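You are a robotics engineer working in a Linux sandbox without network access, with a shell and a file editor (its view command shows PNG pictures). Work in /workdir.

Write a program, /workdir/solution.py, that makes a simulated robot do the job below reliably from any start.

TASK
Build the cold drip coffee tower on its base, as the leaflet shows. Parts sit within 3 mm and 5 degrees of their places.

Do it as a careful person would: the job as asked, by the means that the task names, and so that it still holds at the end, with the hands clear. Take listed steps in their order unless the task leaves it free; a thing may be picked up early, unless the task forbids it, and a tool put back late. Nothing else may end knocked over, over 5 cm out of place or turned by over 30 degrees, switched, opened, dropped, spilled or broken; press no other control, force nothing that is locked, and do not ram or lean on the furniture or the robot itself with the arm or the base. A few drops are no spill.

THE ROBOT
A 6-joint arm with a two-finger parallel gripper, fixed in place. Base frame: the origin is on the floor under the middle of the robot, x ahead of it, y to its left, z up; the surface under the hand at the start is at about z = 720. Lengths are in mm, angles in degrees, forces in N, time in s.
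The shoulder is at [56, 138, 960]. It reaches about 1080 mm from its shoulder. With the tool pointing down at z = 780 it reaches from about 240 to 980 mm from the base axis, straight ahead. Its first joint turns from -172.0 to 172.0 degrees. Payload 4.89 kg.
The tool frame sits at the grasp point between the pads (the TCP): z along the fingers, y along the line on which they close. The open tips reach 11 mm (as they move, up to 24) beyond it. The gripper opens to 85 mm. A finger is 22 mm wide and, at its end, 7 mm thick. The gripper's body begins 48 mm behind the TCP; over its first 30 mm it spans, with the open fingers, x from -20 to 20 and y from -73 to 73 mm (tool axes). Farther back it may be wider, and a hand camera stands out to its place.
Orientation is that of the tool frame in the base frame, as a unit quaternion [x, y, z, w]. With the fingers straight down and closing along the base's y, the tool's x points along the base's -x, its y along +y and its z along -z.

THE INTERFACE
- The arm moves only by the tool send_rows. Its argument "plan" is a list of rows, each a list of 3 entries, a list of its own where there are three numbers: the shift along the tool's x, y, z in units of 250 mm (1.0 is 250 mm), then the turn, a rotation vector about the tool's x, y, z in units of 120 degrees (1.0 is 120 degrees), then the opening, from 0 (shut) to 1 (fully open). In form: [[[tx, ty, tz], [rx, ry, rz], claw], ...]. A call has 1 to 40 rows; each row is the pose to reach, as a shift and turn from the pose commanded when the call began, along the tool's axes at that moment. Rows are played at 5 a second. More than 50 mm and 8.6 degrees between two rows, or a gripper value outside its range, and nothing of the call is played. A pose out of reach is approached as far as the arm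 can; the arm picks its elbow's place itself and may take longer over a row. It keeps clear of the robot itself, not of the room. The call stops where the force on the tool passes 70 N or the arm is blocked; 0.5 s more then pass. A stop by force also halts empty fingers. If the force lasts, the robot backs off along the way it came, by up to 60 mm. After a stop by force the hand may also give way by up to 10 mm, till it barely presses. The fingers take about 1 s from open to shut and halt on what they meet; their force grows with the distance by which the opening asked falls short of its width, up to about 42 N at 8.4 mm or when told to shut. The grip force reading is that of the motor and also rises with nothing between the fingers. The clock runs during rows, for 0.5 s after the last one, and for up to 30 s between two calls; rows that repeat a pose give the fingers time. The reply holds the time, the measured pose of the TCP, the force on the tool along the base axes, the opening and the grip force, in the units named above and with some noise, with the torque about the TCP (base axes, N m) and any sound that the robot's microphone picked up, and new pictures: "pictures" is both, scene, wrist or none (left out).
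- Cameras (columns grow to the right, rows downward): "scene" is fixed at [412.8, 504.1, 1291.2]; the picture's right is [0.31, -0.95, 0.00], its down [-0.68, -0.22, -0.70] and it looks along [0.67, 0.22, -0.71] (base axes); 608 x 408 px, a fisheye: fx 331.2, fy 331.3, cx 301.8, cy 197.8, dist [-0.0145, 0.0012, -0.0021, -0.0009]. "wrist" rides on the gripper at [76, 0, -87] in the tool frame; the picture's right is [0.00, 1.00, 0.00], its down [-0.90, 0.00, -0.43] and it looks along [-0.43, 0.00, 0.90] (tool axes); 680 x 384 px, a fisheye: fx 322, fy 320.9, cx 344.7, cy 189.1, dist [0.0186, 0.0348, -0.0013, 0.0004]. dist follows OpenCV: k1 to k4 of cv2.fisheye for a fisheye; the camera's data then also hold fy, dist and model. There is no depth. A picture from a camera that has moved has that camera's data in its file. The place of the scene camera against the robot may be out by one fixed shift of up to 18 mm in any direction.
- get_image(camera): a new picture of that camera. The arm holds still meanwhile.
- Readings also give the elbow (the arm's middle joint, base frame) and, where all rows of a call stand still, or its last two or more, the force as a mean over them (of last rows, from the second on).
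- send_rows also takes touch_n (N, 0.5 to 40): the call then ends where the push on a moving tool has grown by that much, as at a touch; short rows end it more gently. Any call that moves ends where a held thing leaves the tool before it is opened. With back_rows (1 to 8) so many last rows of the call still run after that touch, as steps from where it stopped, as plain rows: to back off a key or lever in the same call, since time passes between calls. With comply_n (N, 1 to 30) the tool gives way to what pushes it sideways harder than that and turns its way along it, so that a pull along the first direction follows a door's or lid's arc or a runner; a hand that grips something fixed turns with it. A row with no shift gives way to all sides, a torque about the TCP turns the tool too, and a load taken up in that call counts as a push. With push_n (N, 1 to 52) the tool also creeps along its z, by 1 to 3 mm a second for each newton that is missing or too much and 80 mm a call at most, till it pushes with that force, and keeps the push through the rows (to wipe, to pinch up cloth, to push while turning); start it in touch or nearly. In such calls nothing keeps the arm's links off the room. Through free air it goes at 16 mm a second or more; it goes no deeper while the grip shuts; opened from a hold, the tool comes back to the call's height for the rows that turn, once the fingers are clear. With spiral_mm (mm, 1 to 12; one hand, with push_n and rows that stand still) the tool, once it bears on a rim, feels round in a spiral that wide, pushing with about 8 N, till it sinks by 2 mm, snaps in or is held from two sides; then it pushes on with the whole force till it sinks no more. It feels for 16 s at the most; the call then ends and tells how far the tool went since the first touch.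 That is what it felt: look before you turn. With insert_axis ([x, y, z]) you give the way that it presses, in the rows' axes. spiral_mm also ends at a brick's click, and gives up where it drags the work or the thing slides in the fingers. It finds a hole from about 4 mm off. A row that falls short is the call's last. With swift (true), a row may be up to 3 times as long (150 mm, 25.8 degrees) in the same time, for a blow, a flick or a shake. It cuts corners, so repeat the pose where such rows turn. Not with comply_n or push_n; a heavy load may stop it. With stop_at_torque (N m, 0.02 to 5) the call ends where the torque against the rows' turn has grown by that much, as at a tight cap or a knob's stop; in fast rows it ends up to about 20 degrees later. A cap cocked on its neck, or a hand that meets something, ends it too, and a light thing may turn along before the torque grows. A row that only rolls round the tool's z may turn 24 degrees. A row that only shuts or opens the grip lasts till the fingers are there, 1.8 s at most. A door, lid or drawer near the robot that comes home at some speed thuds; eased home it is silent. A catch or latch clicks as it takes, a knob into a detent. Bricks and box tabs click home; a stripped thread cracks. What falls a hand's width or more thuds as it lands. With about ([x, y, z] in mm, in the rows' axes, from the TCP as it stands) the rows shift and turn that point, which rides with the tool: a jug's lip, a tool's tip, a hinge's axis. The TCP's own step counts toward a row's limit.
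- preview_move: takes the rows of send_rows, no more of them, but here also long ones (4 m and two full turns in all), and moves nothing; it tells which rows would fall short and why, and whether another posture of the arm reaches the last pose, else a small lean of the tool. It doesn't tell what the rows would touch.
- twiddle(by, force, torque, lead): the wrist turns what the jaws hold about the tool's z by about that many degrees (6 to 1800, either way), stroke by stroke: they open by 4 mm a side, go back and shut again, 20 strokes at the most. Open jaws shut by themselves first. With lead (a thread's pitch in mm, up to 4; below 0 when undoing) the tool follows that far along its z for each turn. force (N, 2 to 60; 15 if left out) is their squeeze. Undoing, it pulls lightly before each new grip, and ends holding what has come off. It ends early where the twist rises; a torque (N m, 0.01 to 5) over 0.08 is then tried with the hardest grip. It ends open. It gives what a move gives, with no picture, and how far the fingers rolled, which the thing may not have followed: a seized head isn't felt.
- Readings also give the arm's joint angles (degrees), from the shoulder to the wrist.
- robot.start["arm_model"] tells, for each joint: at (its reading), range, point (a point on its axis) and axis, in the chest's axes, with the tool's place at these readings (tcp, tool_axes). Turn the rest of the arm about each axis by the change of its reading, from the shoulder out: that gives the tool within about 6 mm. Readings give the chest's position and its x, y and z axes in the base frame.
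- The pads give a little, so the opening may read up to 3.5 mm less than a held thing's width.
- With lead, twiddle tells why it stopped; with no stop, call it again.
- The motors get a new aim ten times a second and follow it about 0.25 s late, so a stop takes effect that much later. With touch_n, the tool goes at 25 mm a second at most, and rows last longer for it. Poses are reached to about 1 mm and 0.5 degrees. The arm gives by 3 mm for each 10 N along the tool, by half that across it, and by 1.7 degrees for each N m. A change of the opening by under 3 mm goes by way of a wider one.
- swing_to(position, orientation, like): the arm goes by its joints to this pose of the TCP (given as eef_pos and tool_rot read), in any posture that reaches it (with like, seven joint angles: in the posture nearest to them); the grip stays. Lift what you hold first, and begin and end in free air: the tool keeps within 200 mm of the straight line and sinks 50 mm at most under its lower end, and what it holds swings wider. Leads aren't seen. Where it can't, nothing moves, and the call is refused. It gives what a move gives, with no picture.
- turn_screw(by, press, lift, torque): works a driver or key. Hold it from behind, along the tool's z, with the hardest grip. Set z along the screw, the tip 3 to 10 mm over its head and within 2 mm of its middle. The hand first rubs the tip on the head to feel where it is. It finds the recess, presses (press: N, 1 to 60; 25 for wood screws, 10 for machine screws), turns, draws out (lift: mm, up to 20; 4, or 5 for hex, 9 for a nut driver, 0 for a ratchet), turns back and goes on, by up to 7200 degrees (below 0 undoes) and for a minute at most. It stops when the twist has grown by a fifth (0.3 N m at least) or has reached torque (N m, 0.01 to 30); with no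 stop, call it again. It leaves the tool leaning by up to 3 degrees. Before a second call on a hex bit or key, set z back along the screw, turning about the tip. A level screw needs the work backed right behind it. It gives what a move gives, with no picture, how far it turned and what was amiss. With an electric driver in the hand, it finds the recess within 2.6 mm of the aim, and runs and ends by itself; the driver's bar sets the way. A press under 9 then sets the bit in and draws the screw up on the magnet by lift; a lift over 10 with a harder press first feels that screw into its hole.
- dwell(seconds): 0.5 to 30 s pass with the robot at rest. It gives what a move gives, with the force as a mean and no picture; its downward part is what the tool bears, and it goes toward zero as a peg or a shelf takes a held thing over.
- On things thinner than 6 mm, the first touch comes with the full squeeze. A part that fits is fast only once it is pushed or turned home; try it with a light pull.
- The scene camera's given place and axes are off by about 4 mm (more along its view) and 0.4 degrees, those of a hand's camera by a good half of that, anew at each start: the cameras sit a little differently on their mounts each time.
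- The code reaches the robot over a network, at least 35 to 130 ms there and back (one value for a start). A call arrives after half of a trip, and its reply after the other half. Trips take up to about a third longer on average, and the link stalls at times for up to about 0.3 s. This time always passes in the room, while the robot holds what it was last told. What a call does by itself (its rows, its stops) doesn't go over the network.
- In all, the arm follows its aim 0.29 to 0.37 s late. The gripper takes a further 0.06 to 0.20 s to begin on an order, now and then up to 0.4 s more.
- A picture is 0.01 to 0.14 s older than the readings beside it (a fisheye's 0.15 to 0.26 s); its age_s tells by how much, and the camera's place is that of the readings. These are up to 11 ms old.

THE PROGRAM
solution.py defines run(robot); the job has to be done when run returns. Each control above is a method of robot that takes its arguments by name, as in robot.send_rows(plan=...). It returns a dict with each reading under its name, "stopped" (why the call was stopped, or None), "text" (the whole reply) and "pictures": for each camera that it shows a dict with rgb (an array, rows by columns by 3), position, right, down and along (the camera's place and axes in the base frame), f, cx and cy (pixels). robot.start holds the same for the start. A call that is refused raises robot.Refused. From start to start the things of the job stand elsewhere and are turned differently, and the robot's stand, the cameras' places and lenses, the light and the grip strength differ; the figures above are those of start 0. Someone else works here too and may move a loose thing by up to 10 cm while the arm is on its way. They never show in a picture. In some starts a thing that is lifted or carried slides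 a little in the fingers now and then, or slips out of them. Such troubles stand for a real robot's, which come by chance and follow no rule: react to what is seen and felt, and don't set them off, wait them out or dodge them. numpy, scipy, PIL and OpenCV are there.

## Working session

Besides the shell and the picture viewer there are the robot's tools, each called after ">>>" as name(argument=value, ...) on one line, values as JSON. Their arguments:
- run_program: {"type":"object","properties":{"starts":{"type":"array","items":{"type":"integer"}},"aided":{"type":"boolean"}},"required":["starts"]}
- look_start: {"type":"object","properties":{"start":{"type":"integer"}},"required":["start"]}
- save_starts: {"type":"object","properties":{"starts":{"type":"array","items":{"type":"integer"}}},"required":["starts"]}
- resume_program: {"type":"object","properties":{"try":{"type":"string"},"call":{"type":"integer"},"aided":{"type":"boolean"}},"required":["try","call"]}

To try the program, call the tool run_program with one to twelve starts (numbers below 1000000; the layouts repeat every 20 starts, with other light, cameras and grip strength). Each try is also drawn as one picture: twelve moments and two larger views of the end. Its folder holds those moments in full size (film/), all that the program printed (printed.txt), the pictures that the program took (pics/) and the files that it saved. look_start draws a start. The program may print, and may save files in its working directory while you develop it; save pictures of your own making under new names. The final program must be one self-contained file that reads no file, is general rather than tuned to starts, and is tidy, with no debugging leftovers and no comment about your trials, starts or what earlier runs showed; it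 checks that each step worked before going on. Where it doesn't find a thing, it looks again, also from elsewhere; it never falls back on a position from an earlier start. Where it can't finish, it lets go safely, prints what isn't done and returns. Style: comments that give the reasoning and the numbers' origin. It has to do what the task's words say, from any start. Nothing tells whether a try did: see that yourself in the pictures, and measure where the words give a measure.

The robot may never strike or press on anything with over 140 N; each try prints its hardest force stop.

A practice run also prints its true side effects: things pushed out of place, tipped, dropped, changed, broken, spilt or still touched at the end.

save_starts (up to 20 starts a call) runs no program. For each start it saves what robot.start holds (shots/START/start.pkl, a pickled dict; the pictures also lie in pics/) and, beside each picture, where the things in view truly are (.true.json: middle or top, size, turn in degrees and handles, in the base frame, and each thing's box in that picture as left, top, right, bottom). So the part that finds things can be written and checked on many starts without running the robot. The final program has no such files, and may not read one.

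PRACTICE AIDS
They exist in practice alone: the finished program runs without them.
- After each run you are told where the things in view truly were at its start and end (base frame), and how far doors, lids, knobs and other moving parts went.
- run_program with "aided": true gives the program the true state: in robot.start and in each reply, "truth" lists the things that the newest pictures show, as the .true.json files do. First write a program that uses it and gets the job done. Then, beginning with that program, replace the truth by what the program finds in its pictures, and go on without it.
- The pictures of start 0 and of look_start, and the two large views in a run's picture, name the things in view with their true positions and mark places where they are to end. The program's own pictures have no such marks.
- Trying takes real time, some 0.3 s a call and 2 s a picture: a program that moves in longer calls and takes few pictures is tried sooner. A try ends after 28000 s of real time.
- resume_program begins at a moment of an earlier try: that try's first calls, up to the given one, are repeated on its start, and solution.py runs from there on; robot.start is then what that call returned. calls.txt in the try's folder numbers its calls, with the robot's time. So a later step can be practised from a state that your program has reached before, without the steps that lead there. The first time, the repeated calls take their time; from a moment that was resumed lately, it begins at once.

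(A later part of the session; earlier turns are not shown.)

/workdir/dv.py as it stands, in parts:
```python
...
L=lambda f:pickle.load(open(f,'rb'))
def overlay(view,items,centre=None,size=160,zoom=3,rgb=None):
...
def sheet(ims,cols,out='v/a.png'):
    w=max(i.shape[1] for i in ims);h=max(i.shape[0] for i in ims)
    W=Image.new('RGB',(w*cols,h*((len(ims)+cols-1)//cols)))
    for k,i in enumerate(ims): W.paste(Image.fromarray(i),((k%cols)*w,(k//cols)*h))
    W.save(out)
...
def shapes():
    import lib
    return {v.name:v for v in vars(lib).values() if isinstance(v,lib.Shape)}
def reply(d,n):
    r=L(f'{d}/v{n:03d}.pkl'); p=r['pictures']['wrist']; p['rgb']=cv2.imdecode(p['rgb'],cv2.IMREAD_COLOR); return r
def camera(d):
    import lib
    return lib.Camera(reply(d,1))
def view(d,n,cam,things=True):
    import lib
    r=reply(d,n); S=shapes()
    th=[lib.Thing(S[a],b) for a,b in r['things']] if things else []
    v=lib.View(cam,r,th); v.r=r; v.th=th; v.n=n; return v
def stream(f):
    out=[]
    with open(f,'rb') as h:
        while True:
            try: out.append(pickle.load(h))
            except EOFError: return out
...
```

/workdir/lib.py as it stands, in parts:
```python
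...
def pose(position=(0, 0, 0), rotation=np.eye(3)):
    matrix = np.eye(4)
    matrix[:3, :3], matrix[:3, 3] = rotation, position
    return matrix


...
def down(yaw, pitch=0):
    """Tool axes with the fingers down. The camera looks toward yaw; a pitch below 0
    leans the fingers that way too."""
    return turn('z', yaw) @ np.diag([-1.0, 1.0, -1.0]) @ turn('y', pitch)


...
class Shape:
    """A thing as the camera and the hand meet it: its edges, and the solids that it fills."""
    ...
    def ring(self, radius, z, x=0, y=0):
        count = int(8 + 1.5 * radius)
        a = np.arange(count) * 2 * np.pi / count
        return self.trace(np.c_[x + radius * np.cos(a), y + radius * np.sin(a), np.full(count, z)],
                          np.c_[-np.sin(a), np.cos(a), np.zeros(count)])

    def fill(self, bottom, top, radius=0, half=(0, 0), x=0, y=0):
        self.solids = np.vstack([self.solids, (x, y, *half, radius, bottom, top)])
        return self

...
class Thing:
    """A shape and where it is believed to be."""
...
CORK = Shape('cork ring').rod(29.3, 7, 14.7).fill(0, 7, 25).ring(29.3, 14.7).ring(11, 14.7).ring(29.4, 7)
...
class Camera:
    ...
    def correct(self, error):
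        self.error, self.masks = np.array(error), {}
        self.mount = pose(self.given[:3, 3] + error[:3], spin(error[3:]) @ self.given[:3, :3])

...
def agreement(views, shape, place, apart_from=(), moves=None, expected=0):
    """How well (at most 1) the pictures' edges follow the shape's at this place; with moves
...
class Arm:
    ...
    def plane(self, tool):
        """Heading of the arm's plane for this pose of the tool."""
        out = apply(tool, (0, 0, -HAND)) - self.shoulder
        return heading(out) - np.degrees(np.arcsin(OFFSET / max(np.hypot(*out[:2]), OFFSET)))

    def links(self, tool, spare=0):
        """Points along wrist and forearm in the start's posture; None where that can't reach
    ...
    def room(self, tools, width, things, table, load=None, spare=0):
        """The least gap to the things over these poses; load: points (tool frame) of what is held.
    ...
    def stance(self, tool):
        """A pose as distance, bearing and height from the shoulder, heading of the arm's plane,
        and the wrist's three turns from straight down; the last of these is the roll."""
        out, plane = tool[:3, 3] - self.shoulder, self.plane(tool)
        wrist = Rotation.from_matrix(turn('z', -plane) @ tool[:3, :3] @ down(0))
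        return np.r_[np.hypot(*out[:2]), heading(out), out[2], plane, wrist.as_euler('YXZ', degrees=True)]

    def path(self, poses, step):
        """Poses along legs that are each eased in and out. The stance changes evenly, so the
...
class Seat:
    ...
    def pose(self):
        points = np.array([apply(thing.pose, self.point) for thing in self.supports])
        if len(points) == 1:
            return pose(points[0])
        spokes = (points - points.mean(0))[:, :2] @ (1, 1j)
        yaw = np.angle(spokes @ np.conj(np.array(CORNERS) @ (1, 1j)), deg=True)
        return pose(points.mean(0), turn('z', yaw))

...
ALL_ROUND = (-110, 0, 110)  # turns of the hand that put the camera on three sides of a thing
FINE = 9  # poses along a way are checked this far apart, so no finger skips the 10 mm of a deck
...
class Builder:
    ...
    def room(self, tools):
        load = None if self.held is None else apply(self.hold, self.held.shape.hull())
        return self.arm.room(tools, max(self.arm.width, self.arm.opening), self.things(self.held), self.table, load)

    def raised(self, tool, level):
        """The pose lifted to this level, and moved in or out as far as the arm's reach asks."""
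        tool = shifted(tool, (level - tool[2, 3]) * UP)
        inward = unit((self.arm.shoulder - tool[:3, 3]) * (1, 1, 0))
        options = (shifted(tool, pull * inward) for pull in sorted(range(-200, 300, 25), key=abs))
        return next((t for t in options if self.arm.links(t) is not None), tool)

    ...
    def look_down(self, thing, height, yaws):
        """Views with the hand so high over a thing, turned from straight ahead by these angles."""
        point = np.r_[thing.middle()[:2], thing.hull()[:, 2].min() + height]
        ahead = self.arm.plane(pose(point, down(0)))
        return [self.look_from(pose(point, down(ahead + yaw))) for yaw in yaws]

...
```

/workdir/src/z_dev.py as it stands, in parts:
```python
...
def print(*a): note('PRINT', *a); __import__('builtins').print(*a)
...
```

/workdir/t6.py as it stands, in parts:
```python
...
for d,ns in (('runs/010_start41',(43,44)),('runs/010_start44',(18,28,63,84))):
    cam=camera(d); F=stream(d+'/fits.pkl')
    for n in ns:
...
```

```bash
cd /workdir && cat src/d_arm.py && cat lg.sh && cat t16.py && cat dv.py && tail -40 runs/025_start128/printed.txt | cut -c1-220
```

```text
# ---------------------------------------------------------------- the arm

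# Link lengths from robot.start["arm_model"]: upper arm, forearm, the wrist's offset to the
# left of the arm's plane, the wrist's middle link, and from the last joint to the TCP.
UPPER_ARM, FOREARM, OFFSET, WRIST, HAND = 425, 392, 134, 100, 242
LINK_RADIUS = 48  # the wrist's housings measure about 42; the rest is margin
MAST = (-260, -55)  # from the shoulder: where preview_move finds the robot's body behind the elbow


def hand_spheres(width):
    """The hand as spheres (x, y, z, radius) in the tool frame; the fingers as bare points."""
    tip, pad = tip_reach(width), width / 2
    half = [(x, pad + out, tip - back, 0) for x in (-11, 0, 11)
            for out, back in ((0, 0), (7, 0), (0, 13), (11.5, 13), (11.5, 26), (11.5, 40))]
    half += [(x, pad + 19, tip - 55, 14) for x in (-5, 5)]
    half += [(0, 22, -70, 22), (0, 38 + width / 5, -70, 22)]
    middle = [(0, 0, -70, 22), (0, 0, -112, 46), (0, 0, -155, 48), (45, 0, -110, 28), (78, 0, -102, 32)]
    return np.array(half + [(x, -y, z, r) for x, y, z, r in half] + middle)


class Arm:
    """Moves the hand, and tells where it has room to."""

    def __init__(self, robot):
        self.robot, self.reply = robot, robot.start
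        self.aim = self.tool  # the pose last commanded, from which rows count
        self.opening = 85
        self.shoulder = np.add(robot.start['chest position'], robot.start['arm_model']['point'][0])

    @property
    def tool(self):
        return reading_pose(self.reply)

    @property
    def width(self):
        return self.reply['width']

    def plane(self, tool):
        """Heading of the arm's plane for this pose of the tool."""
        out = apply(tool, (0, 0, -HAND)) - self.shoulder
        return heading(out) - np.degrees(np.arcsin(OFFSET / max(np.hypot(*out[:2]), OFFSET)))

    def links(self, tool, spare=0):
        """Points along wrist and forearm in the start's posture; None where that can't reach
        with so many mm to spare."""
        wrist, left = apply(tool, (0, 0, -HAND)), turn('z', self.plane(tool))[:, 1]
        back = np.cross(left, tool[:3, 2])
        bend = wrist + WRIST * unit(back)
        span = bend - OFFSET * left - self.shoulder
        length = np.linalg.norm(span)
        # Keep off the stretched and the folded elbow, the wrist's singularity and the roll's stop.
        if (not 190 + spare < length < UPPER_ARM + FOREARM - 8 - spare or np.linalg.norm(back) < 0.35 + spare / 200
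                or np.hypot(*(wrist - self.shoulder)[:2]) < 230 + spare
                or angle_between(back, tool[:3, 0]) > 166 - spare / 2):
            return None
        along = (UPPER_ARM ** 2 - FOREARM ** 2 + length ** 2) / (2 * length)
        elbow = along * unit(span) + np.sqrt(UPPER_ARM ** 2 - along ** 2) * np.cross(unit(span), left)
        if np.linalg.norm((elbow + OFFSET * left)[:2] - MAST) < 118 + spare:
            return None
        joints = [apply(tool, (0, 0, 45 - HAND)), wrist, bend, self.shoulder + span, self.shoulder + elbow]
        return np.vstack([np.linspace(a, b, n) for a, b, n in zip(joints, joints[1:], (2, 3, 4, 9))])

    def room(self, tools, width, things, table, load=None, spare=0):
        """The least gap to the things over these poses; load: points (tool frame) of what is held.
        The fingers and the load may come right down to the table. A pose that is only just in
        reach, without so many mm to spare, counts as a gap of 1."""
        hand, spheres, most = hand_spheres(width), [], np.inf
        if load is not None:
            hand = np.vstack([hand, np.c_[load, np.zeros(len(load))]])
        for tool in tools:
            links = self.links(tool, spare)
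            if links is None:
                links, most = self.links(tool), 1
            if links is None:
                return -np.inf
            spheres += [np.c_[apply(tool, hand[:, :3]), hand[:, 3]], np.c_[links, np.full(len(links), LINK_RADIUS)]]
        centres, radii = np.split(np.vstack(spheres), [3], 1)
        heights = centres[:, 2:] - radii - table
        gaps = [heights[(radii > 0) | (heights < -2.5)]]
        gaps += [thing.distance(centres) - radii[:, 0] for thing in things]
        return min(most, *(gap.min() for gap in gaps))

    def stance(self, tool):
        """A pose as distance, bearing and height from the shoulder, heading of the arm's plane,
        and the wrist's three turns from straight down; the last of these is the roll."""
        out, plane = tool[:3, 3] - self.shoulder, self.plane(tool)
        wrist = Rotation.from_matrix(turn('z', -plane) @ tool[:3, :3] @ down(0))
        return np.r_[np.hypot(*out[:2]), heading(out), out[2], plane, wrist.as_euler('YXZ', degrees=True)]

    def path(self, poses, step):
        """Poses along legs that are each eased in and out. The stance changes evenly, so the
        hand goes round the robot's body, and never through the roll's stop."""
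        def unfold(stances):
            bearing = np.radians(stances[:, 1])
            places = np.c_[stances[:, 0] * np.cos(bearing), stances[:, 0] * np.sin(bearing), stances[:, 2]]
            return places + self.shoulder, (Rotation.from_euler('z', stances[:, 3:4], degrees=True)
                                            * Rotation.from_euler('YXZ', stances[:, 4:], degrees=True)
                                            * Rotation.from_matrix(down(0)))

        result, stances = [], [self.stance(p) for p in poses]
        for a, b in zip(stances, stances[1:]):
            places, axes = unfold(np.linspace(a, b, 11))
            tenth = max(np.linalg.norm(np.diff(places, axis=0), axis=1).max() / step,
                        np.degrees((axes[:-1].inv() * axes[1:]).magnitude().max()) / 8.3)  # 8.6 are allowed
            t = np.linspace(0, 1, int(15 * tenth) + 2)[1:]  # easing makes the middle 1.5 times as fast
            places, axes = unfold(a + np.outer(t * t * (3 - 2 * t), b - a))
            result += map(pose, places, axes.as_matrix())
        return result

    def rows(self, poses):
        rows, last = [], np.zeros(3)
        for change in inverse(self.aim) @ poses:
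            vector = rotvec(change)
            # Past half a turn, the rotation vector has to go on the way it came.
            last = min(vector, vector - 360 * unit(vector), key=lambda v: np.linalg.norm(v - last))
            rows.append([(change[:3, 3] / 250).tolist(), (last / 120).tolist(), min(self.opening / 85, 1.0)])
        return rows

    def reaches(self, poses):
        """Whether the robot itself finds the way through these poses within its reach."""
        way = self.path([self.aim, *poses], 48)
        rows = self.rows(way[::-(len(way) // 40 + 1)][::-1])
        return 'every row is in reach' in self.robot.preview_move(plan=rows)['text']

    def send(self, poses, **options):
        self.reply = self.robot.send_rows(plan=self.rows(poses), **options)
        self.aim = self.tool if self.reply['stopped'] else poses[-1]
        return not self.reply['stopped']

    def play(self, poses):
        """Send poses in calls of 40 rows and less than half a turn; False if one was stopped."""
        while poses:
            turned = [np.linalg.norm(rotvec(inverse(self.aim) @ p)) > 160 for p in poses[:40]]
            count = turned.index(True) if any(turned) else len(turned)
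            if not self.send(poses[:count]):
                return False
            poses = poses[count:]
        return True

    def move(self, *poses, step=48):
        """Go through these poses. False if the arm was stopped or the last one isn't reached."""
        for _ in range(3):
            if not self.play(self.path([self.aim, *poses], step)):
                return False
            if self.error() > 2.5:
                self.send([self.aim])  # it may not have come to rest yet
            if self.error() < 3:
                # Each move lands up to 1 mm off at random, so a small miss is only partly believed.
                miss = inverse(self.aim) @ self.tool
                self.aim = self.aim @ pose(miss[:3, 3] / 2, spin(rotvec(miss) / 3))
                return True
            note('MISS', self.error())  # DEV
            self.aim, poses = self.tool, poses[-1:]
        return False

    def error(self):
        """How far the tool is from its aim; a degree counts as 2 mm."""
        miss = inverse(self.aim) @ self.tool
        return max(np.linalg.norm(miss[:3, 3]), 2 * np.linalg.norm(rotvec(miss)))

    def feel(self, goal, force=3, step=4):
        """Go toward the goal in short steps; True if something stopped the tool on the way."""
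        start, way = self.aim, inverse(self.aim) @ goal
        length = np.linalg.norm(way[:3, 3])

        def at(share):
            return start @ pose(way[:3, 3] * share, spin(rotvec(way) * share))

        count = min(int(length / step) + 1, 40)
        if self.send([at((k + 1) / count) for k in range(count)], touch_n=force):
            return False
        # After a touch the commanded pose lies on the line, as far along as the tool got.
        self.aim = at((inverse(start) @ self.tool)[:3, 3] @ way[:3, 3] / length ** 2)
        return True

    def grip(self, opening):
        self.opening = opening
        self.send([self.aim] * 2)

    def picture(self):
        """A picture with the arm at rest: it is older than the readings that go with it."""
        for _ in range(3):
            before = self.tool
            self.send([self.aim], pictures='wrist')
            if np.linalg.norm(self.tool[:3, 3] - before[:3, 3]) < 1:
                break
        return self.reply
#!/bin/sh
# lg.sh run_dir [pattern]
grep -E "${2:-.}" runs/$1/log.txt | sed -E 's/ +/ /g; s/\[ /[/g; s/ \]/]/g; s/([0-9])\.([] ,])/\1\2/g; s/-0([] ,])/0\1/g; s/ tilt 0$//' | cut -c1-${3:-170}
from dv import *
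import lib
d=sys.argv[1]; cam=camera(d); ims=[]
for n in map(int,sys.argv[2:]):
    r=reply(d,n); im=r['pictures']['wrist']['rgb'].copy(); ims.append(label(im,str(n)))
sheet(ims,2)
# dev helpers
import pickle,glob,time,sys,cv2,numpy as np
from PIL import Image
np.set_printoptions(suppress=True,precision=2,linewidth=200)
L=lambda f:pickle.load(open(f,'rb'))
def overlay(view,items,centre=None,size=160,zoom=3,rgb=None):
    from lib import apply
    im=np.clip(view.image if rgb is None else rgb,0,255).astype(np.uint8)
    pts=[view.project(apply(p,view.edges(s,p,a)[0])) for s,p,a in items]
    if centre is None:
        allp=np.vstack(pts); centre=(allp.min(0)+allp.max(0))/2 if len(allp) else np.array([340,190])
    M=np.array([[zoom,0,size*zoom/2-centre[0]*zoom],[0,zoom,size*zoom/2-centre[1]*zoom]],float)
    out=cv2.warpAffine(im,M,(int(size*zoom),int(size*zoom)),flags=cv2.INTER_CUBIC)
    for P,col in zip(pts,[(0,255,0),(255,0,255),(0,255,255),(255,0,0)]*5):
        for u in P: cv2.circle(out,tuple(np.round((M[:,:2]@u+M[:,2])*8).astype(int)),7,col,-1,cv2.LINE_AA,3)
    return out
def sheet(ims,cols,out='v/a.png'):
    w=max(i.shape[1] for i in ims);h=max(i.shape[0] for i in ims)
    W=Image.new('RGB',(w*cols,h*((len(ims)+cols-1)//cols)))
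    for k,i in enumerate(ims): W.paste(Image.fromarray(i),((k%cols)*w,(k//cols)*h))
    W.save(out)
def label(im,t):
    cv2.putText(im,t,(4,16),0,0.5,(0,0,0),3); cv2.putText(im,t,(4,16),0,0.5,(255,255,255),1); return im
def shapes():
    import lib
    return {v.name:v for v in vars(lib).values() if isinstance(v,lib.Shape)}
def reply(d,n):
    r=L(f'{d}/v{n:03d}.pkl'); p=r['pictures']['wrist']; p['rgb']=cv2.imdecode(p['rgb'],cv2.IMREAD_COLOR); return r
def camera(d):
    import lib
    return lib.Camera(reply(d,1))
def view(d,n,cam,things=True):
    import lib
    r=reply(d,n); S=shapes()
    th=[lib.Thing(S[a],b) for a,b in r['things']] if things else []
    v=lib.View(cam,r,th); v.r=r; v.th=th; v.n=n; return v
def stream(f):
    out=[]
    with open(f,'rb') as h:
        while True:
            try: out.append(pickle.load(h))
            except EOFError: return out
def own(v,name,place):
    c=[t for t in v.th if t.shape.name==name]
    return [min(c,key=lambda t:np.linalg.norm(t.pose[:3,3]-place[:3,3]))] if c else []
Stopped: the arm has no free way. Not fitted: cork ring, pale post, pale post, pale post, pale post, lower deck, coffee chamber, drip spreader, dark post, dark post, dark post, dark post, upper deck, reservoir, valve, li
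```

```bash
cd /workdir && ls runs/025_start128 | head -20; ./lg.sh runs/025_start128 . | tail -30 | cut -c1-230; tail -12 runs/025_start128/calls.txt | cut -c1-200; cat src/z_dev.py
```

```text
calls.txt
film
film.png
fits.pkl
log.txt
moves.pkl
pics
printed.txt
solution.py
state00.pkl
state01.pkl
v001.pkl
v002.pkl
v003.pkl
v004.pkl
v005.pkl
v006.pkl
v007.pkl
v008.pkl
v009.pkl
103 209.7 s send_rows
104 211.8 s send_rows
105 212.5 s preview_move
106 220.0 s send_rows
107 220.9 s send_rows
108 221.8 s send_rows
109 222.9 s send_rows
110 227.4 s send_rows
111 228.9 s send_rows
112 230.8 s send_rows
113 232.3 s send_rows
114 233.5 s send_rows


# ---- development only
import pickle, time, traceback
np.set_printoptions(suppress=True, precision=1, linewidth=250)
STATE = {'n': 0, 'calls': 0, 'robot': None, 't': 0, 'truth': []}
def fmt(a):
    if isinstance(a, (float, np.floating)): return f'{a:.2f}'
    return str(a)
def note(*a):
    with open('log.txt', 'a') as f: f.write(f"[{STATE['calls']} v{STATE['n']}] " + ' '.join(map(fmt, a)) + '\n')
def ypr(tool):
    yaw = heading(tool[:3, 1]) - 90
    return np.array([wrap(yaw), rotvec(down(yaw).T @ tool[:3, :3])[1]])
def delta(a, b, frame):
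    m = inverse(frame) @ b @ inverse(a) @ frame
    return np.r_[m[:3, 3], rotvec(m)]
def true_of(self, thing, place):
    key = {'base': 'tower base', 'deck': 'holed deck', 'reservoir': 'water reservoir', 'valve': 'drip valve', 'lid': 'walnut lid', 'rack': 'peg board'}.get(thing.shape.name, thing.shape.name)
    c = apply(place, thing.shape.middle())
    T = [t for t in STATE['truth'] if t['name'] == key]
    if not T: return ''
    t = min(T, key=lambda t: np.linalg.norm(c - t['centre']))
    return f"ERR {c - t['centre']} tilt {t['tilt']}"
def truth_now(thing):
    key = {'base': 'tower base', 'deck': 'holed deck', 'reservoir': 'water reservoir', 'valve': 'drip valve', 'lid': 'walnut lid'}.get(thing.shape.name, thing.shape.name)
    b = STATE['builder']; others = [t.middle() for t in b.things(thing) if t.shape is thing.shape]
    return 'TRUE ' + ' '.join(f"{t['centre']} tilt {t['tilt']} yaw {t['yaw']}" for t in STATE['seen'] if t['name'] == key and all(np.linalg.norm(o - t['centre']) > 8 for o in others))[:110]
def keep(view, thing, place, tag):
    with open('fits.pkl', 'ab') as f: pickle.dump((view.n, thing.shape.name, place, tag), f)
def note_follow(views, thing, place, frame, fits, kept, moved):
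    STATE['follow'] = f"k{kept:.2f} m{moved:.2f}" + (f" {delta(place, fits[1], frame)}" if moved > kept + 0.04 else '')
    if moved > kept + 0.04: note('  follow', thing.shape.name, STATE['follow'], 'kept', delta(place, fits[0], frame))
def note_fit(self, views, thing, place, score):
    note(' fit', thing.shape.name, len(views), score, 'moved', place[:3, 3] - thing.pose[:3, 3], rotvec(place @ inverse(thing.pose)), true_of(self, thing, place))
    keep(views[-1], thing, place, 'fit')
def save_view(self, view, reply):
    STATE['n'] += 1; view.n = STATE['n']
    if reply.get('truth') is not None:
        STATE['truth'] = reply['truth']; STATE['builder'] = self
        STATE['seen'] = reply['truth'] + [t for t in STATE.get('seen', []) if all(t['name'] != u['name'] or np.linalg.norm(np.subtract(t['centre'], u['centre'])) > 3 for u in reply['truth'])]
    r = dict(reply); p = dict(r['pictures']['wrist']); p['rgb'] = cv2.imencode('.png', p['rgb'])[1]; r['pictures'] = {'wrist': p}
    r['error'] = self.camera.error; r['things'] = [(t.shape.name, t.pose) for t in self.things()]; r['call'] = STATE['calls']
    r['held'] = None if self.held is None else (self.held.shape.name, self.hold)
    pickle.dump(r, open(f"v{STATE['n']:03d}.pkl", 'wb'))
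    return view
class Spy:
    def __init__(s, robot): s.r = robot; s.start = robot.start; s.Refused = robot.Refused
    def send_rows(s, **k):
        b = STATE.get('builder'); drop = STATE.get('drop')
        if drop is not None and b.held is not None and STATE['takes'] > STATE['skip'] and len(k['plan']) > 2 and 'touch_n' not in k:
            if drop < len(k['plan']):
                rows = k['plan'][:drop + 2]
                for row in rows[drop:]: row[2] = min((b.width + 14) / 85, 1)
                s.r.send_rows(plan=rows); STATE['calls'] += 2; STATE['drop'] = None; STATE['seen'] = []
                r = s.r.send_rows(plan=[[[0, 0, 0], [0, 0, 0], rows[-1][2]]] * 2)
                note('INJECT', b.held.shape.name, np.array(r['eef_pos']), r['width']); r['stopped'] = 'test drop'
                return r
            STATE['drop'] -= len(k['plan'])
        r = s.r.send_rows(**k); STATE['calls'] += 1
        if r['stopped'] and 'as much as was asked' not in r['stopped']: note('STOP', r['stopped'])
        if 'sound' in r['text'] or 'heard' in r['text'] or 'thud' in r['text'] or 'click' in r['text']: note('SOUND', [l for l in r['text'].split('\n') if 'sound' in l or 'heard' in l or 'thud' in l or 'click' in l])
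        with open('moves.pkl', 'ab') as f: pickle.dump((k, {a: b for a, b in r.items() if a not in ('pictures', 'truth')}), f)
        return r
    def preview_move(s, **k):
        r = s.r.preview_move(**k); STATE['calls'] += 1
        if 'every row is in reach' not in r['text']: note('PREVIEW', r['text'][:300].replace('\n', ' | '))
        return r
    def __getattr__(s, n): return getattr(s.r, n)
SHAPES = {v.name: v for v in list(globals().values()) if isinstance(v, Shape)}
RESUME = None
INJECT = None
#INJECT
#RESUME
real_fit = Builder.fit
def dev_fit(self, shape, seat):
    k = STATE['step'] = STATE.get('step', -1) + 1
    if RESUME and k < RESUME['step']: return self.built[k + 1]
    st = dict(step=k, call=STATE['calls'], table=self.table, error=self.camera.error, aim=self.arm.aim, opening=self.arm.opening, start=STATE['start'],
              **{n: [(t.shape.name, t.pose) for t in getattr(self, n)] for n in ('fixtures', 'loose', 'built')})
    pickle.dump(st, open(f'state{k:02d}.pkl', 'wb')); note('STEP', k, shape.name, 't', self.arm.reply['t'])
    if INJECT and INJECT.get('stop', 99) < k: raise Stuck('drill over')
    if INJECT and INJECT.get('flip') and shape in DISCS: dev_flip(self, shape)
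    if INJECT and INJECT.get('flip') == 2 and shape is CORK:
        dev_flip(self, LID)
        try: self.stand_up(self.next_part(LID))
        except Setback as e: print('lid drill', e)
    if INJECT:
        rng = np.random.default_rng(int(abs(self.base.pose[0, 3]) * 1000) + k)
        STATE['drop'] = None if rng.random() > INJECT.get(shape.name, 0) else int(rng.integers(3, 6) if rng.random() < (0.3 if shape in POSTS else 0.6) else rng.integers(7, 11))
        STATE['takes'], STATE['skip'] = 0, int(shape is VALVE and rng.random() < 0.7)
        try: return real_fit(self, shape, seat)
        except Stuck as e:
            note('FAILED', e, truth_now(STATE['part'])); STATE['drop'] = None
            raise
    return real_fit(self, shape, seat)
def dev_flip(self, shape):
    part = self.next_part(shape); self.spot(part, self.look_down(part, 130, (90, -90)), 120, rests(shape, self.table)[:1])
    w, z = (64, 8.2) if shape is LID else (58.6, 10.8)
    fake = Shape('fake'); fake.solids = shape.solids.copy(); fake.solids[:, 5:] = 2 * z - shape.solids[:, :4:-1]
    GRIPS[fake] = LYING_GRIPS[fake] = Grip(w, z - 2, 2); LIES_ON[fake] = ((2 * z, 20), (2 * z, 0))
    part.shape, part.pose = fake, part.pose @ pose(2 * z * UP, turn('y', 180))
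    self.find_again = self.measure = lambda *a, **k: True; self.check_hold = self.look
    try:
        stands = [Brink(fake, s.pose) for s in self.clearings(part, True)][::-1]
        stand = max(stands, key=lambda s: min(self.plan(part, s).room, 5))
        self.take(part, stand); self.put(stand)
    except Setback as e: print('no flip', e)
    del self.find_again, self.measure, self.check_hold
    part.shape = shape; STATE['seen'] = []; self.seek(part); note('FLIPPED', shape.name, angle_between(part.pose[:3, 2], UP), truth_now(part))
real_take = Builder.take
def dev_take(self, part, seat):
    STATE['takes'] = STATE.get('takes', 0) + 1
    return real_take(self, part, seat)
Builder.take = dev_take
real_next = Builder.next_part
def dev_next(self, shape):
    STATE['part'] = real_next(self, shape); return STATE['part']
Builder.next_part = dev_next
Builder.fit = dev_fit
if RESUME:
    def dev_stock(self):
        self.table, self.arm.aim, self.arm.opening = RESUME['table'], RESUME['aim'], RESUME['opening']; self.camera.correct(RESUME['error'])
        for n in ('fixtures', 'loose', 'built'): setattr(self, n, [Thing(SHAPES[a], b) for a, b in RESUME[n]])
        self.base, self.socket, self.rack, self.rails = self.built[0], *self.fixtures[:3]
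        STATE['calls'] = RESUME['call']
    Builder.take_stock = dev_stock
real_run = run
def print(*a): note('PRINT', *a); __import__('builtins').print(*a)
def run(robot):
    t0 = time.process_time(); spy = Spy(robot)
    if RESUME:
        st = dict(RESUME['start']); st['pictures'] = {'wrist': dict(st['pictures']['wrist'], rgb=np.zeros((384, 680, 3), np.uint8))}
        real_init = Builder.__init__
        def dev_init(self, r):
            r.start = st; real_init(self, r); self.arm.reply = robot.start
        Builder.__init__ = dev_init
        STATE['start'] = RESUME['start']
    else:
        st = robot.start
        STATE['start'] = {k: st[k] for k in ('eef_pos', 'tool_rot', 'width', 'chest position', 'arm_model')}
        STATE['start']['pictures'] = {'wrist': {k: v for k, v in st['pictures']['wrist'].items() if k != 'rgb'}}
    try: real_run(spy)
    except Exception:
        note(traceback.format_exc()); print(traceback.format_exc()[-700:])
    note('END cpu', time.process_time() - t0)grep: runs/runs/025_start128/log.txt: No such file or directory
```

```bash
cd /workdir && ./lg.sh 025_start128 | tail -14; cat > t67.py <<'E'
from dv import *
import lib
from lib import *
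d='runs/025_start128'
M=stream(d+'/moves.pkl')
for k,r in M[-4:]: print(r['eef_pos'],r['tool_rot'],r['joint angles'],r['stopped'])
st=L(d+'/state01.pkl')
class R: pass
rb=R(); s=dict(st['start']); s['pictures']={'wrist':dict(s['pictures']['wrist'],rgb=np.zeros((384,680,3),np.uint8))}; rb.start=s
b=Builder(rb); S=shapes()
for n in ('fixtures','loose','built'): setattr(b,n,[Thing(S[a],p) for a,p in st[n]])
b.table=st['table']; b.arm.reply=M[-1][1]; b.arm.aim=b.arm.tool
print(b.arm.stance(b.arm.aim), b.arm.links(b.arm.aim) is not None, b.room([b.arm.aim]))
print(b.arm.shoulder)
E
python3 t67.py
```

```text
[72 v20] put 87.18 [30 0]
[75 v21] hold 0.70 [0 -0.1 -0.2 -0.2 0.1 0] w 56.90 ERR [0.9 0.1 0]
[75 v21] fit base 1 0.72 moved [0.3 0.1 0] [0 0 0.1] ERR [0.3 0.4 0.5]
[78 v22] hold 0.65 [0.2 0.1 -0.1 0.1 -0.2 0] w 56.90 ERR [-0.6 0.2 0.4]
[80 v22] down 3 [0 0] short 0.57 at [-0.6 1] F [0.1, -0.2, 0.5] True
[87 v24] inspect catch glass 0.68 [-1 0.6 0 -0.1 -0.1 0] k0.68 m0.67 ERR [0.3 0.1 0]
[87 v24] STEP 1 cork ring t 177.40
[95 v26] spot cork ring 0.79 [650.9 168.3 720] tilt 0.00 ERR [-0.1 0.3 0.4]
[95 v26] take fake [650.9 168.3 741.6] yaw,pitch [0 -45] open 74.60 room 7.12
[103 v28] grip 58.50 23.60 miss [-0.2 0 -0.3] F [0.8, 0.7, 0.3]
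[104 v28] put 15.69 [60 70]
[110 v29] down 3 [0 0] short -0.02 at [-0.1 -0.1] F [-0.5, 0.1, 0.7] True
[113 v29] PRINT Stopped: the arm has no free way. Not fitted: cork ring, pale post, pale post, pale post, pale post, lower deck, coffee chamber, drip spreader, dark post,
[114 v29] END cpu 47.09
[58.1, 313.6, 748.6] [-0.409, 0.709, -0.286, -0.497] [62.7, 42.7, 0.0, 109.6, 82.3, 87.3, 0.9] None
[58.9, 313.0, 839.4] [-0.409, 0.71, -0.284, -0.497] [62.6, 31.7, 0.0, 109.3, 71.2, 87.4, 0.8] None
[59.0, 313.1, 839.3] [-0.41, 0.71, -0.285, -0.497] [62.6, 31.8, 0.0, 109.3, 71.2, 87.4, 0.8] None
[59.0, 313.1, 839.3] [-0.41, 0.71, -0.285, -0.497] [62.6, 31.8, 0.0, 109.3, 71.2, 87.4, 0.8] None
[ 313.     90.2  -120.9    62.61   69.87    2.6    -0.78] True 67.952008301925
[ 60.1   0.1 960.2]
```

```bash
cd /workdir && cat >> t67.py <<'E'
part=[t for t in b.loose if t.shape is CORK][0]; b.loose.remove(part)
part.pose=pose((58,322,720))
b.arm.reaches=lambda w: True
b.go=lambda *p,**k: print('go',len(p))
b.look=lambda: None
point=np.r_[58,322,980]; ahead=b.arm.plane(pose(point,down(0)))
for yaw in ALL_ROUND:
    tool=pose(point,down(ahead+yaw))
    goal=b.raised(tool,980); print(yaw,b.arm.stance(goal), b.room([goal]))
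    for rise in (0,70,160,290):
        way=[b.raised(b.arm.aim,980+rise),b.raised(goal,980+rise),goal]
        P=b.arm.path([b.arm.aim,*way],FINE)
        print(rise,''.join('.' if b.arm.links(t) is not None else 'X' for t in P))
print(b.rails.pose)
E
python3 t67.py
```

```text
[58.1, 313.6, 748.6] [-0.409, 0.709, -0.286, -0.497] [62.7, 42.7, 0.0, 109.6, 82.3, 87.3, 0.9] None
[58.9, 313.0, 839.4] [-0.409, 0.71, -0.284, -0.497] [62.6, 31.7, 0.0, 109.3, 71.2, 87.4, 0.8] None
[59.0, 313.1, 839.3] [-0.41, 0.71, -0.285, -0.497] [62.6, 31.8, 0.0, 109.3, 71.2, 87.4, 0.8] None
[59.0, 313.1, 839.3] [-0.41, 0.71, -0.285, -0.497] [62.6, 31.8, 0.0, 109.3, 71.2, 87.4, 0.8] None
[ 313.     90.2  -120.9    62.61   69.87    2.6    -0.78] True 67.952008301925
[ 60.1   0.1 960.2]
-110 [ 421.91   90.37   19.8    71.86    0.      0.   -116.08] 187.75925695194397
0 .................................................
70 .........................................................................
160 ..........................................................................................................
290 ..............................................................................................................XXXXXXXXXXXXXXXXXXXXXXXXXXX........
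0 [421.91  90.37  19.8   71.86   0.     0.    -6.08] 174.4054800858645
0 ............................................
70 ........................................................................
160 ..........................................................................................................
290 .............................................................................................................XXXXXXXXXXXXXXXXXXXXXXXXXXX........
110 [421.91  90.37  19.8   71.86   0.     0.   103.92] 204.29080751746815
0 ..................................................
70 ..........................................................................
160 ..........................................................................................................
290 ...............................................................................................................XXXXXXXXXXXXXXXXXXXXXXXXXXX........Traceback (most recent call last):
  File "/workdir/t67.py", line 28, in <module>
    print(b.rails.pose)
          ^^^^^^^^^^^^
AttributeError: 'NoneType' object has no attribute 'pose'
```

```bash
cd /workdir && sed -i '$d' t67.py && cat >> t67.py <<'E'
print('----')
for p in ((50,298),(45,290),(55,305),(58,313),(62,322),(66,330)):
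    part.pose=pose((*p,720))
    for yaw in ALL_ROUND[:1]:
        try: b.look_down(part,260,[yaw])
        except Setback as e:
            print(p,yaw,e)
            point=np.r_[p,980]; tool=pose(point,down(b.arm.plane(pose(point,down(0)))+yaw)); goal=b.raised(tool,980); print(b.arm.stance(goal))
            for rise in (None,0,70,160,290):
                way=[goal] if rise is None else [b.raised(b.arm.aim,980+rise),b.raised(goal,980+rise),goal]
                P=b.arm.path([b.arm.aim,*way],FINE)
                print(rise,''.join('.' if b.arm.links(t) is not None else 'X' for t in P))
E
python3 t67.py | sed -n '/----/,$p'
```

```text
----
go 1
(45, 290) -110 the arm has no free way
[ 240.29   92.98   19.8    59.09    0.      0.   -103.6 ]
None ...............XXXXXXXXX...
0 ...................................XXXXXXXXXX...
70 ..............................................XXXXXXXXXX...............
160 .............................................................XXXXXXXXXXXXXXXXX.......................
290 .......................................................................................................XXXXXXXXXXXXXXXXXXXXXXXXXXXXXXXXXXXXXXX.............
go 1
go 1
go 1
go 1
```

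```bash
cd /workdir && for s in 125 126 127 129; do echo == $s; ./lg.sh 025_start$s 'cork|hold|FLIP' | head -32 | cut -c1-150; done; cat t65.py
```

```text
== 125
[55 v16] found cork ring 0.80 [592.8 -18.2] ERR [-0.2 0.8 0.4]
[75 v21] hold 0.63 [0 0.2 -0.4 -0.2 0.1 0] w 56.50 ERR [0.5 0.1 0.4]
[78 v22] hold 0.64 [0.1 0 -0.2 0.1 0.1 0] w 56.50 ERR [0.2 0.4 1]
[87 v24] STEP 1 cork ring t 172.20
[94 v26] spot cork ring 0.84 [593 -18.4 720] tilt 0.00 ERR [0 0.6 0.4]
[132 v35] spot cork ring 0.66 [211.6 266.8 734.7] tilt 180.00 ERR [0.6 -0.2 0.4] tilt 180
[132 v35] FLIPPED cork ring 180.00 TRUE [211.0, 267.0, 727.0] tilt 180 yaw 117.0
[175 v46] FLIPPED lid 143.93 TRUE 
[187 v49] hold 0.63 [0.1 0.3 0 0 -0.8 0] w 63.70 
[211 v55] fit cork ring 3 0.75 moved [0 0.3 0] [0 -0.1 0] ERR [0.6 0.1 0.4] tilt 180
[211 v55] take cork ring [211.6 267.1 734.7] yaw,pitch [-30 -45] open 74.60 room 7.15
[214 v56] fit cork ring 1 0.47 moved [0 -0.2 0] [0 0.1 0] ERR [0.6 -0.1 0.3] tilt 180
[216 v57] fit cork ring 1 0.51 moved [0.4 -0.3 0.3] [0 0.6 0] ERR [0.9 -0.5 0.7] tilt 180
[216 v57] fit cork ring 2 0.55 moved [-0.5 0.3 0.2] [0 0.4 0] ERR [0.4 -0.1 0.8] tilt 180
[220 v57] PRINT cork ring: it slipped out of the fingers; trying again
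[220 v57] SETBACK cork ring it slipped out of the fingers
[240 v63] spot cork ring 0.67 [211.8 268.2 734.7] tilt 180.00 ERR [0.8 0.2 0.4] tilt 180
[240 v63] take cork ring [211.8 268.2 734.7] yaw,pitch [-30 -45] open 74.60 room 7.12
[244 v64] fit cork ring 1 0.42 moved [0 0 0] [0 0.1 0] ERR [0.7 0.2 0.3] tilt 180
[246 v65] follow cork ring k0.56 m0.61 [0.7 0.2 0 0 -1.2 0] kept [-0.3 0.7 0 0 -0.6 0]
[246 v65] fit cork ring 1 0.56 moved [0.5 -0.7 0.3] [0 0.6 0] ERR [1.1 -0.5 0.6] tilt 180
[246 v65] fit cork ring 2 0.60 moved [-0.4 0.3 0.1] [0 0.2 0] ERR [0.7 -0.2 0.8] tilt 180
[252 v65] PRINT cork ring: it slipped out of the fingers; trying again
[252 v65] SETBACK cork ring it slipped out of the fingers
[272 v71] spot cork ring 0.72 [188.1 225.5 734.7] tilt 180.00 ERR [0.1 0.5 0.4] tilt 180
[272 v71] take cork ring [188.1 225.5 734.7] yaw,pitch [-45 -45] open 74.60 room 7.12
[276 v72] fit cork ring 1 0.48 moved [0.4 -0.7 0] [0 0.1 0] ERR [0.5 -0.2 0.3] tilt 180
[278 v73] fit cork ring 1 0.51 moved [0.5 -0.2 0.4] [0 0.7 0] ERR [0.9 -0.4 0.7] tilt 180
[278 v73] fit cork ring 2 0.57 moved [-0.5 0.4 0.2] [0 0.3 0] ERR [0.4 0 0.8] tilt 180
[285 v74] hold 0.47 [-0.2 0 0 -0.5 -0.8 0] w 57.80 ERR [-0.4 0.5 -1] tilt 65
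[309 v80] spot cork ring 0.89 [209.9 258.2 720] tilt 0.00 ERR [0.9 0.2 0.4]
[309 v80] take cork ring [209.9 258.2 720] yaw,pitch [-75 -8] open 74.60 room 49.93
== 126
[53 v16] found cork ring 0.77 [626.5 190.8] ERR [0.5 -0.2 0.4]
[72 v21] hold 0.62 [0.4 0.1 5.5 0.2 -0.4 0] w 55.90 ERR [-1 0 0.6]
[75 v22] hold 0.60 [0 0 0 -0.1 0 0] w 55.90 ERR [-0.5 -0.4 0.9]
[85 v24] STEP 1 cork ring t 181.30
[93 v26] spot cork ring 0.83 [626.4 190.9 720] tilt 0.00 ERR [0.4 -0.1 0.4]
[130 v35] spot cork ring 0.64 [197.7 395 734.7] tilt 180.00 ERR [0.7 0 0.4] tilt 180
[130 v35] FLIPPED cork ring 180.00 TRUE [197.0, 395.0, 727.0] tilt 180 yaw -130.0
[173 v46] FLIPPED lid 144.02 TRUE 
[185 v49] hold 0.67 [0.1 0 0 0 -0.9 0] w 62.70 
[209 v55] take cork ring [197.7 395 734.7] yaw,pitch [30 -45] open 74.60 room 7.12
[212 v56] fit cork ring 1 0.49 moved [0.2 0.2 0] [0 0 0] ERR [0.9 0.2 0.4] tilt 180
[214 v57] fit cork ring 1 0.52 moved [0.8 0.9 0] [0 0 0] ERR [1.6 1.1 0.4] tilt 180
[214 v57] fit cork ring 2 0.61 moved [-0.7 -0.4 0.1] [0 -0.1 0] ERR [1 0.6 0.4] tilt 180
[221 v58] follow cork ring k0.49 m0.57 [2.8 0 -6.6 -0.6 -1.2 0] kept [-0.3 -0.1 -0.2 -0.4 -0.8 0]
[221 v58] hold 0.49 [-0.3 -0.1 -0.2 -0.4 -0.8 0] w 59.00 ERR [0.5 -0.2 -0.5] tilt 65
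[245 v64] spot cork ring 0.88 [199.7 396.2 720] tilt 0.00 ERR [0.7 0.2 0.4]
[245 v64] take cork ring [199.7 396.2 720] yaw,pitch [45 0] open 74.60 room 49.98
[248 v65] spot cork ring 0.83 [199.7 396.4 720] tilt 0.00 ERR [0.7 0.4 0.4]
[250 v66] fit cork ring 1 0.77 moved [-0.1 -0.1 0] [0 0 0] ERR [0.6 0.3 0.4]
[250 v66] fit cork ring 2 0.84 moved [0 0 0] [0 0 0] ERR [0.6 0.3 0.4]
[257 v67] hold 0.71 [0.2 0 0.1 0 0.2 0] w 57.80 ERR [-0.3 0.1 -0.4]
[260 v68] hold 0.74 [-0.1 0 -0.1 -0.1 0.4 0] w 57.80 ERR [0.2 0.4 0]
[269 v70] inspect cork ring 0.81 [0.4 -0.3 0 -0.1 0.1 0] k0.81 m0.80 ERR [0.8 -0.4 -0.4]
== 127
[52 v16] found cork ring 0.66 [741.3 278.5] ERR [0.3 -0.5 0.4]
[72 v21] hold 0.62 [0.5 -0.1 0 0 -0.1 0] w 56.80 ERR [0.4 0.1 0.6]
[75 v22] hold 0.66 [0 0 0 -0.1 -0.1 0] w 56.80 ERR [-0.2 -0.1 0.8]
[84 v24] STEP 1 cork ring t 173.60
[91 v26] spot cork ring 0.85 [741.1 278.7 720] tilt 0.00 ERR [0.1 -0.3 0.4]
[127 v35] spot cork ring 0.57 [85.4 351.2 734.7] tilt 180.00 ERR [0.4 0.2 0.4] tilt 180
[127 v35] FLIPPED cork ring 180.00 TRUE [85.0, 351.0, 727.0] tilt 180 yaw 62.0
[171 v46] FLIPPED lid 143.21 TRUE 
[184 v49] hold 0.62 [-0.3 0.1 0.1 -0.1 -0.5 0] w 63.60 
[208 v55] fit cork ring 3 0.65 moved [0.3 0.2 0] [0 0 0] ERR [0.7 0.4 0.4] tilt 180
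[208 v55] take cork ring [85.7 351.4 734.7] yaw,pitch [15 -45] open 74.60 room 7.13
[211 v56] fit cork ring 1 0.46 moved [0.3 0.1 0] [0 0 0] ERR [1 0.5 0.4] tilt 180
[213 v57] fit cork ring 1 0.51 moved [0.8 0.4 0] [0 -0.1 0] ERR [1.8 0.8 0.4] tilt 180
[213 v57] fit cork ring 2 0.58 moved [-0.8 -0.2 0.1] [0 -0.1 0] ERR [1 0.6 0.5] tilt 180
[220 v58] follow cork ring k0.43 m0.55 [3.8 -0.4 -10.8 -0.2 -3.1 0] kept [-0.4 -0.1 -0.1 -0.2 -1 0]
[220 v58] hold 0.55 [3.8 -0.4 -10.8 -0.2 -3.1 0] w 58.80 ERR [2.6 8.2 6.2] tilt 65
[230 v58] PRINT cork ring: it does not go in; trying again
[230 v58] SETBACK cork ring it does not go in
[233 v59] hold 0.45 [-0.1 0.1 0 0.1 -0.2 0] w 58.80 ERR [-8.2 -2.6 5.4] tilt 177
[238 v59] take cork ring [82.1 338.8 739.7] yaw,pitch [15 -45] open 74.60 room 12.12
[241 v60] follow cork ring k0.39 m0.52 [-3 1 0 0 -1.9 0] kept [0 0.4 0 0 0 0]
[241 v60] fit cork ring 1 0.52 moved [-3.4 1.3 0.9] [-0.1 -1.9 0] ERR [-11.1 -0.9 6.3] tilt 180
[243 v61] follow cork ring k0.37 m0.41 [-4.1 -0.2 0 0 1.5 0] kept [-1.4 -0.1 0 0 0.2 0]
[243 v61] fit cork ring 1 0.37 moved [-1.4 0 -0.1] [0 0.2 0] ERR [-12.5 -0.9 6.2] tilt 180
[243 v61] fit cork ring 2 0.47 moved [-0.8 -0.2 -0.1] [0 0.2 0] ERR [-11.9 -1.1 6.2] tilt 180
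[248 v61] PRINT cork ring: the fingers did not close on it; trying again
[248 v61] SETBACK cork ring the fingers did not close on it
[268 v67] spot cork ring 0.63 [117.4 351.1 734.7] tilt 180.00 ERR [0.4 0.1 0.4] tilt 180
[268 v67] take cork ring [117.4 351.1 734.7] yaw,pitch [15 -45] open 74.60 room 7.12
[271 v68] fit cork ring 1 0.53 moved [0.1 0.1 0] [0 0 0] ERR [0.5 0.2 0.3] tilt 180
[273 v69] fit cork ring 1 0.53 moved [0.2 0.3 0.2] [0 0.3 0] ERR [0.7 0.5 0.5] tilt 180
[273 v69] fit cork ring 2 0.62 moved [-0.4 -0.2 0.1] [0 0.1 0] ERR [0.2 0.3 0.6] tilt 180
== 129
[57 v16] found cork ring 0.78 [710.5 113] ERR [0.5 0 0.4]
[77 v21] hold 0.62 [0.3 0.1 0 0 -0.1 0] w 57.10 ERR [0.2 -0.4 0.8]
[80 v22] hold 0.62 [0 0 0 -0.1 0 0] w 57.10 ERR [-0.5 -0.3 1.1]
[89 v24] STEP 1 cork ring t 178.80
[99 v26] spot cork ring 0.84 [710.6 113.2 720] tilt 0.00 ERR [0.6 0.2 0.4]
[137 v35] spot cork ring 0.64 [170.4 356.4 734.7] tilt 180.00 ERR [0.4 -0.6 0.4] tilt 180
[137 v35] FLIPPED cork ring 180.00 TRUE [170.0, 357.0, 727.0] tilt 180 yaw -87.0
[181 v46] FLIPPED lid 145.13 TRUE 
[193 v49] hold 0.66 [0.2 0.1 0 0 -1.2 0] w 62.90 
[217 v55] fit cork ring 3 0.71 moved [-0.1 0.2 0] [0 0.1 0] ERR [0.3 -0.4 0.3] tilt 180
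[217 v55] take cork ring [170.3 356.6 734.7] yaw,pitch [15 -45] open 74.60 room 7.08
[220 v56] fit cork ring 1 0.39 moved [1 0.2 0.1] [0 0.1 0] ERR [1.2 -0.2 0.4] tilt 180
[222 v57] follow cork ring k0.47 m0.57 [0.4 -0.2 0 0 -1.1 0] kept [-1 -0.5 0 0 -0.5 0]
[222 v57] fit cork ring 1 0.57 moved [-0.1 0.2 0.6] [0 1.1 0] ERR [0 -0.2 0.9] tilt 180
[222 v57] fit cork ring 2 0.53 moved [0.3 0 0] [0 -0.1 0] ERR [0.3 -0.1 0.8] tilt 180
[229 v58] hold 0.58 [0.6 0 -0.1 0.1 0.6 0] w 57.80 ERR [0.3 0.4 0.8] tilt 66
[253 v64] spot cork ring 0.89 [165.3 354.4 720] tilt 0.00 ERR [0.3 -0.6 0.4]
[253 v64] take cork ring [165.3 354.4 720] yaw,pitch [45 0] open 74.60 room 50.08
[256 v65] spot cork ring 0.83 [165.2 354.4 720] tilt 0.00 ERR [0.2 -0.6 0.4]
[258 v66] fit cork ring 1 0.72 moved [0.1 0 0] [0 0 0] ERR [0.3 -0.6 0.4]
[258 v66] fit cork ring 2 0.81 moved [0 0 0] [0 0 0] ERR [0.3 -0.6 0.4]
[265 v67] hold 0.66 [0 0 0 0 0.6 0] w 58.90 ERR [-0.4 0.1 0.1]
[268 v68] hold 0.75 [-0.1 0 -0.1 -0.2 -0.1 0] w 58.90 ERR [0.3 0.3 0]
[277 v70] inspect cork ring 0.83 [0 0.3 0 0 0 0] k0.83 m0.83 ERR [0 -0.6 -0.4]
from lib import *
from dv import *
import json
def unaided(name,k):
    d='runs/'+name; s=L(f'rep/{name}/state{k:02d}.pkl'); st=L(f'shots/{int(name.split("start")[1])%20}/start.pkl')
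    given=inverse(reading_pose(st))@picture_pose(st['pictures']['wrist']); S=shapes()
    def rep(n,w=85):
        j=json.load(open(f'{d}/pics/{n:03d}_wrist.json')); j['rgb']=np.array(Image.open(f'{d}/pics/{n:03d}_wrist.png').convert('RGB')); t=picture_pose(j)@inverse(given)
        return dict(eef_pos=t[:3,3],tool_rot=Rotation.from_matrix(t[:3,:3]).as_quat(),width=w,pictures={'wrist':j})
    cam=Camera(rep(0)); cam.correct(s['error'])
    return (lambda n,w=85: View(cam,rep(n,w),[Thing(S[a],p) for a,p in s['fixtures']+s['built']])),s
if __name__=='__main__':
    V,s=unaided('024_start183',15); views=[V(n) for n in (577,580,583)]
    ch=Chart(views,(750,-10,830,70),1,90); best=None
    for r in rests(LID,s['table']):
        for p in ch.matches(LID,r,turns(LID,r),1):
            p=refine(views,LID,p,(2,2,0,0,0,0)) if plumb(p) else fit_fallen(views,LID,p,())
            print(round(angle_between(p[:3,2],UP)),p[:3,3],agreement(views,LID,p))
            if p[2,2]<-.99: best=p
    views+=[V(589),V(591,34)]
    print(s['table']); best=refine(views,LID,best,(2,2,1,1,1,0)); print(best)
    for z in (0,1,2,6.2):
        sc=[agreement(views,Shape('x').ring(r,z).fill(0,0.1,1),best) for r in np.arange(18,34,.25)]
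        print(z,[(float(r),round(float(a),2)) for r,a,b,c in zip(np.arange(18.25,34,.25),sc[1:],sc,sc[2:]) if a>b and a>c and a>.3])
    sheet([overlay(v,[(LID,best,()),(Shape('x').ring(27.3,0).ring(21.5,0).fill(0,.1,1),best,())],size=140,zoom=4) for v in views],3)
```

```bash
cd /workdir && cat > t68.py <<'E'
from lib import *
from dv import *
ims=[]
for s in (125,126,127):
    d=f'runs/025_start{s}'; cam=camera(d); cam.correct(reply(d,35)['error'])
    views=[view(d,n,cam,False) for n in (33,34,35,56,57)]
    best=[p for n,nm,p,tag in stream(d+'/fits.pkl') if n==35 and nm=='cork ring'][0]
    for z in (0,0.5,1,7):
        sc=[agreement(views,Shape('x').ring(r,z).fill(0,0.1,1),best) for r in np.arange(8,31,.25)]
        print(s,z,[(float(r),round(float(a),2)) for r,a,b,c in zip(np.arange(8.25,34,.25),sc[1:],sc,sc[2:]) if a>b and a>c and a>.2])
    ims+=[overlay(v,[(CORK,best,())],size=150,zoom=3) for v in (views[0],views[3],views[4])]
sheet(ims,3)
E
python3 t68.py
```

```text
125 0 [(11.0, 0.88), (24.5, 0.75), (27.5, 0.29), (28.0, 0.3), (28.5, 0.3), (29.75, 0.31)]
125 0.5 [(11.0, 0.87), (24.5, 0.69), (27.5, 0.3), (28.5, 0.33), (29.25, 0.32), (29.75, 0.32)]
125 1 [(10.75, 0.79), (24.75, 0.62), (28.5, 0.35), (29.25, 0.35), (29.75, 0.34)]
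125 7 [(10.0, 0.42), (10.75, 0.42), (12.0, 0.37), (23.25, 0.25), (25.25, 0.34), (29.5, 0.53)]
126 0 [(11.0, 0.89), (24.5, 0.76), (27.5, 0.3), (29.25, 0.3), (30.0, 0.31)]
126 0.5 [(11.0, 0.88), (24.5, 0.74), (27.5, 0.3), (29.25, 0.34), (30.0, 0.33)]
126 1 [(11.0, 0.82), (24.5, 0.68), (27.5, 0.32), (29.25, 0.36), (30.0, 0.35)]
126 7 [(9.75, 0.41), (11.25, 0.45), (14.0, 0.26), (23.75, 0.34), (25.25, 0.36), (26.75, 0.32), (29.5, 0.55)]
127 0 [(11.0, 0.88), (24.5, 0.71), (28.0, 0.33), (28.75, 0.33), (30.0, 0.3)]
127 0.5 [(11.0, 0.85), (24.75, 0.65), (28.25, 0.34), (28.75, 0.35)]
127 1 [(11.25, 0.78), (24.75, 0.58), (28.0, 0.35), (29.25, 0.37)]
127 7 [(9.25, 0.4), (10.5, 0.4), (11.5, 0.38), (12.75, 0.37), (23.25, 0.31), (24.5, 0.31), (26.0, 0.36), (29.75, 0.51)]
```

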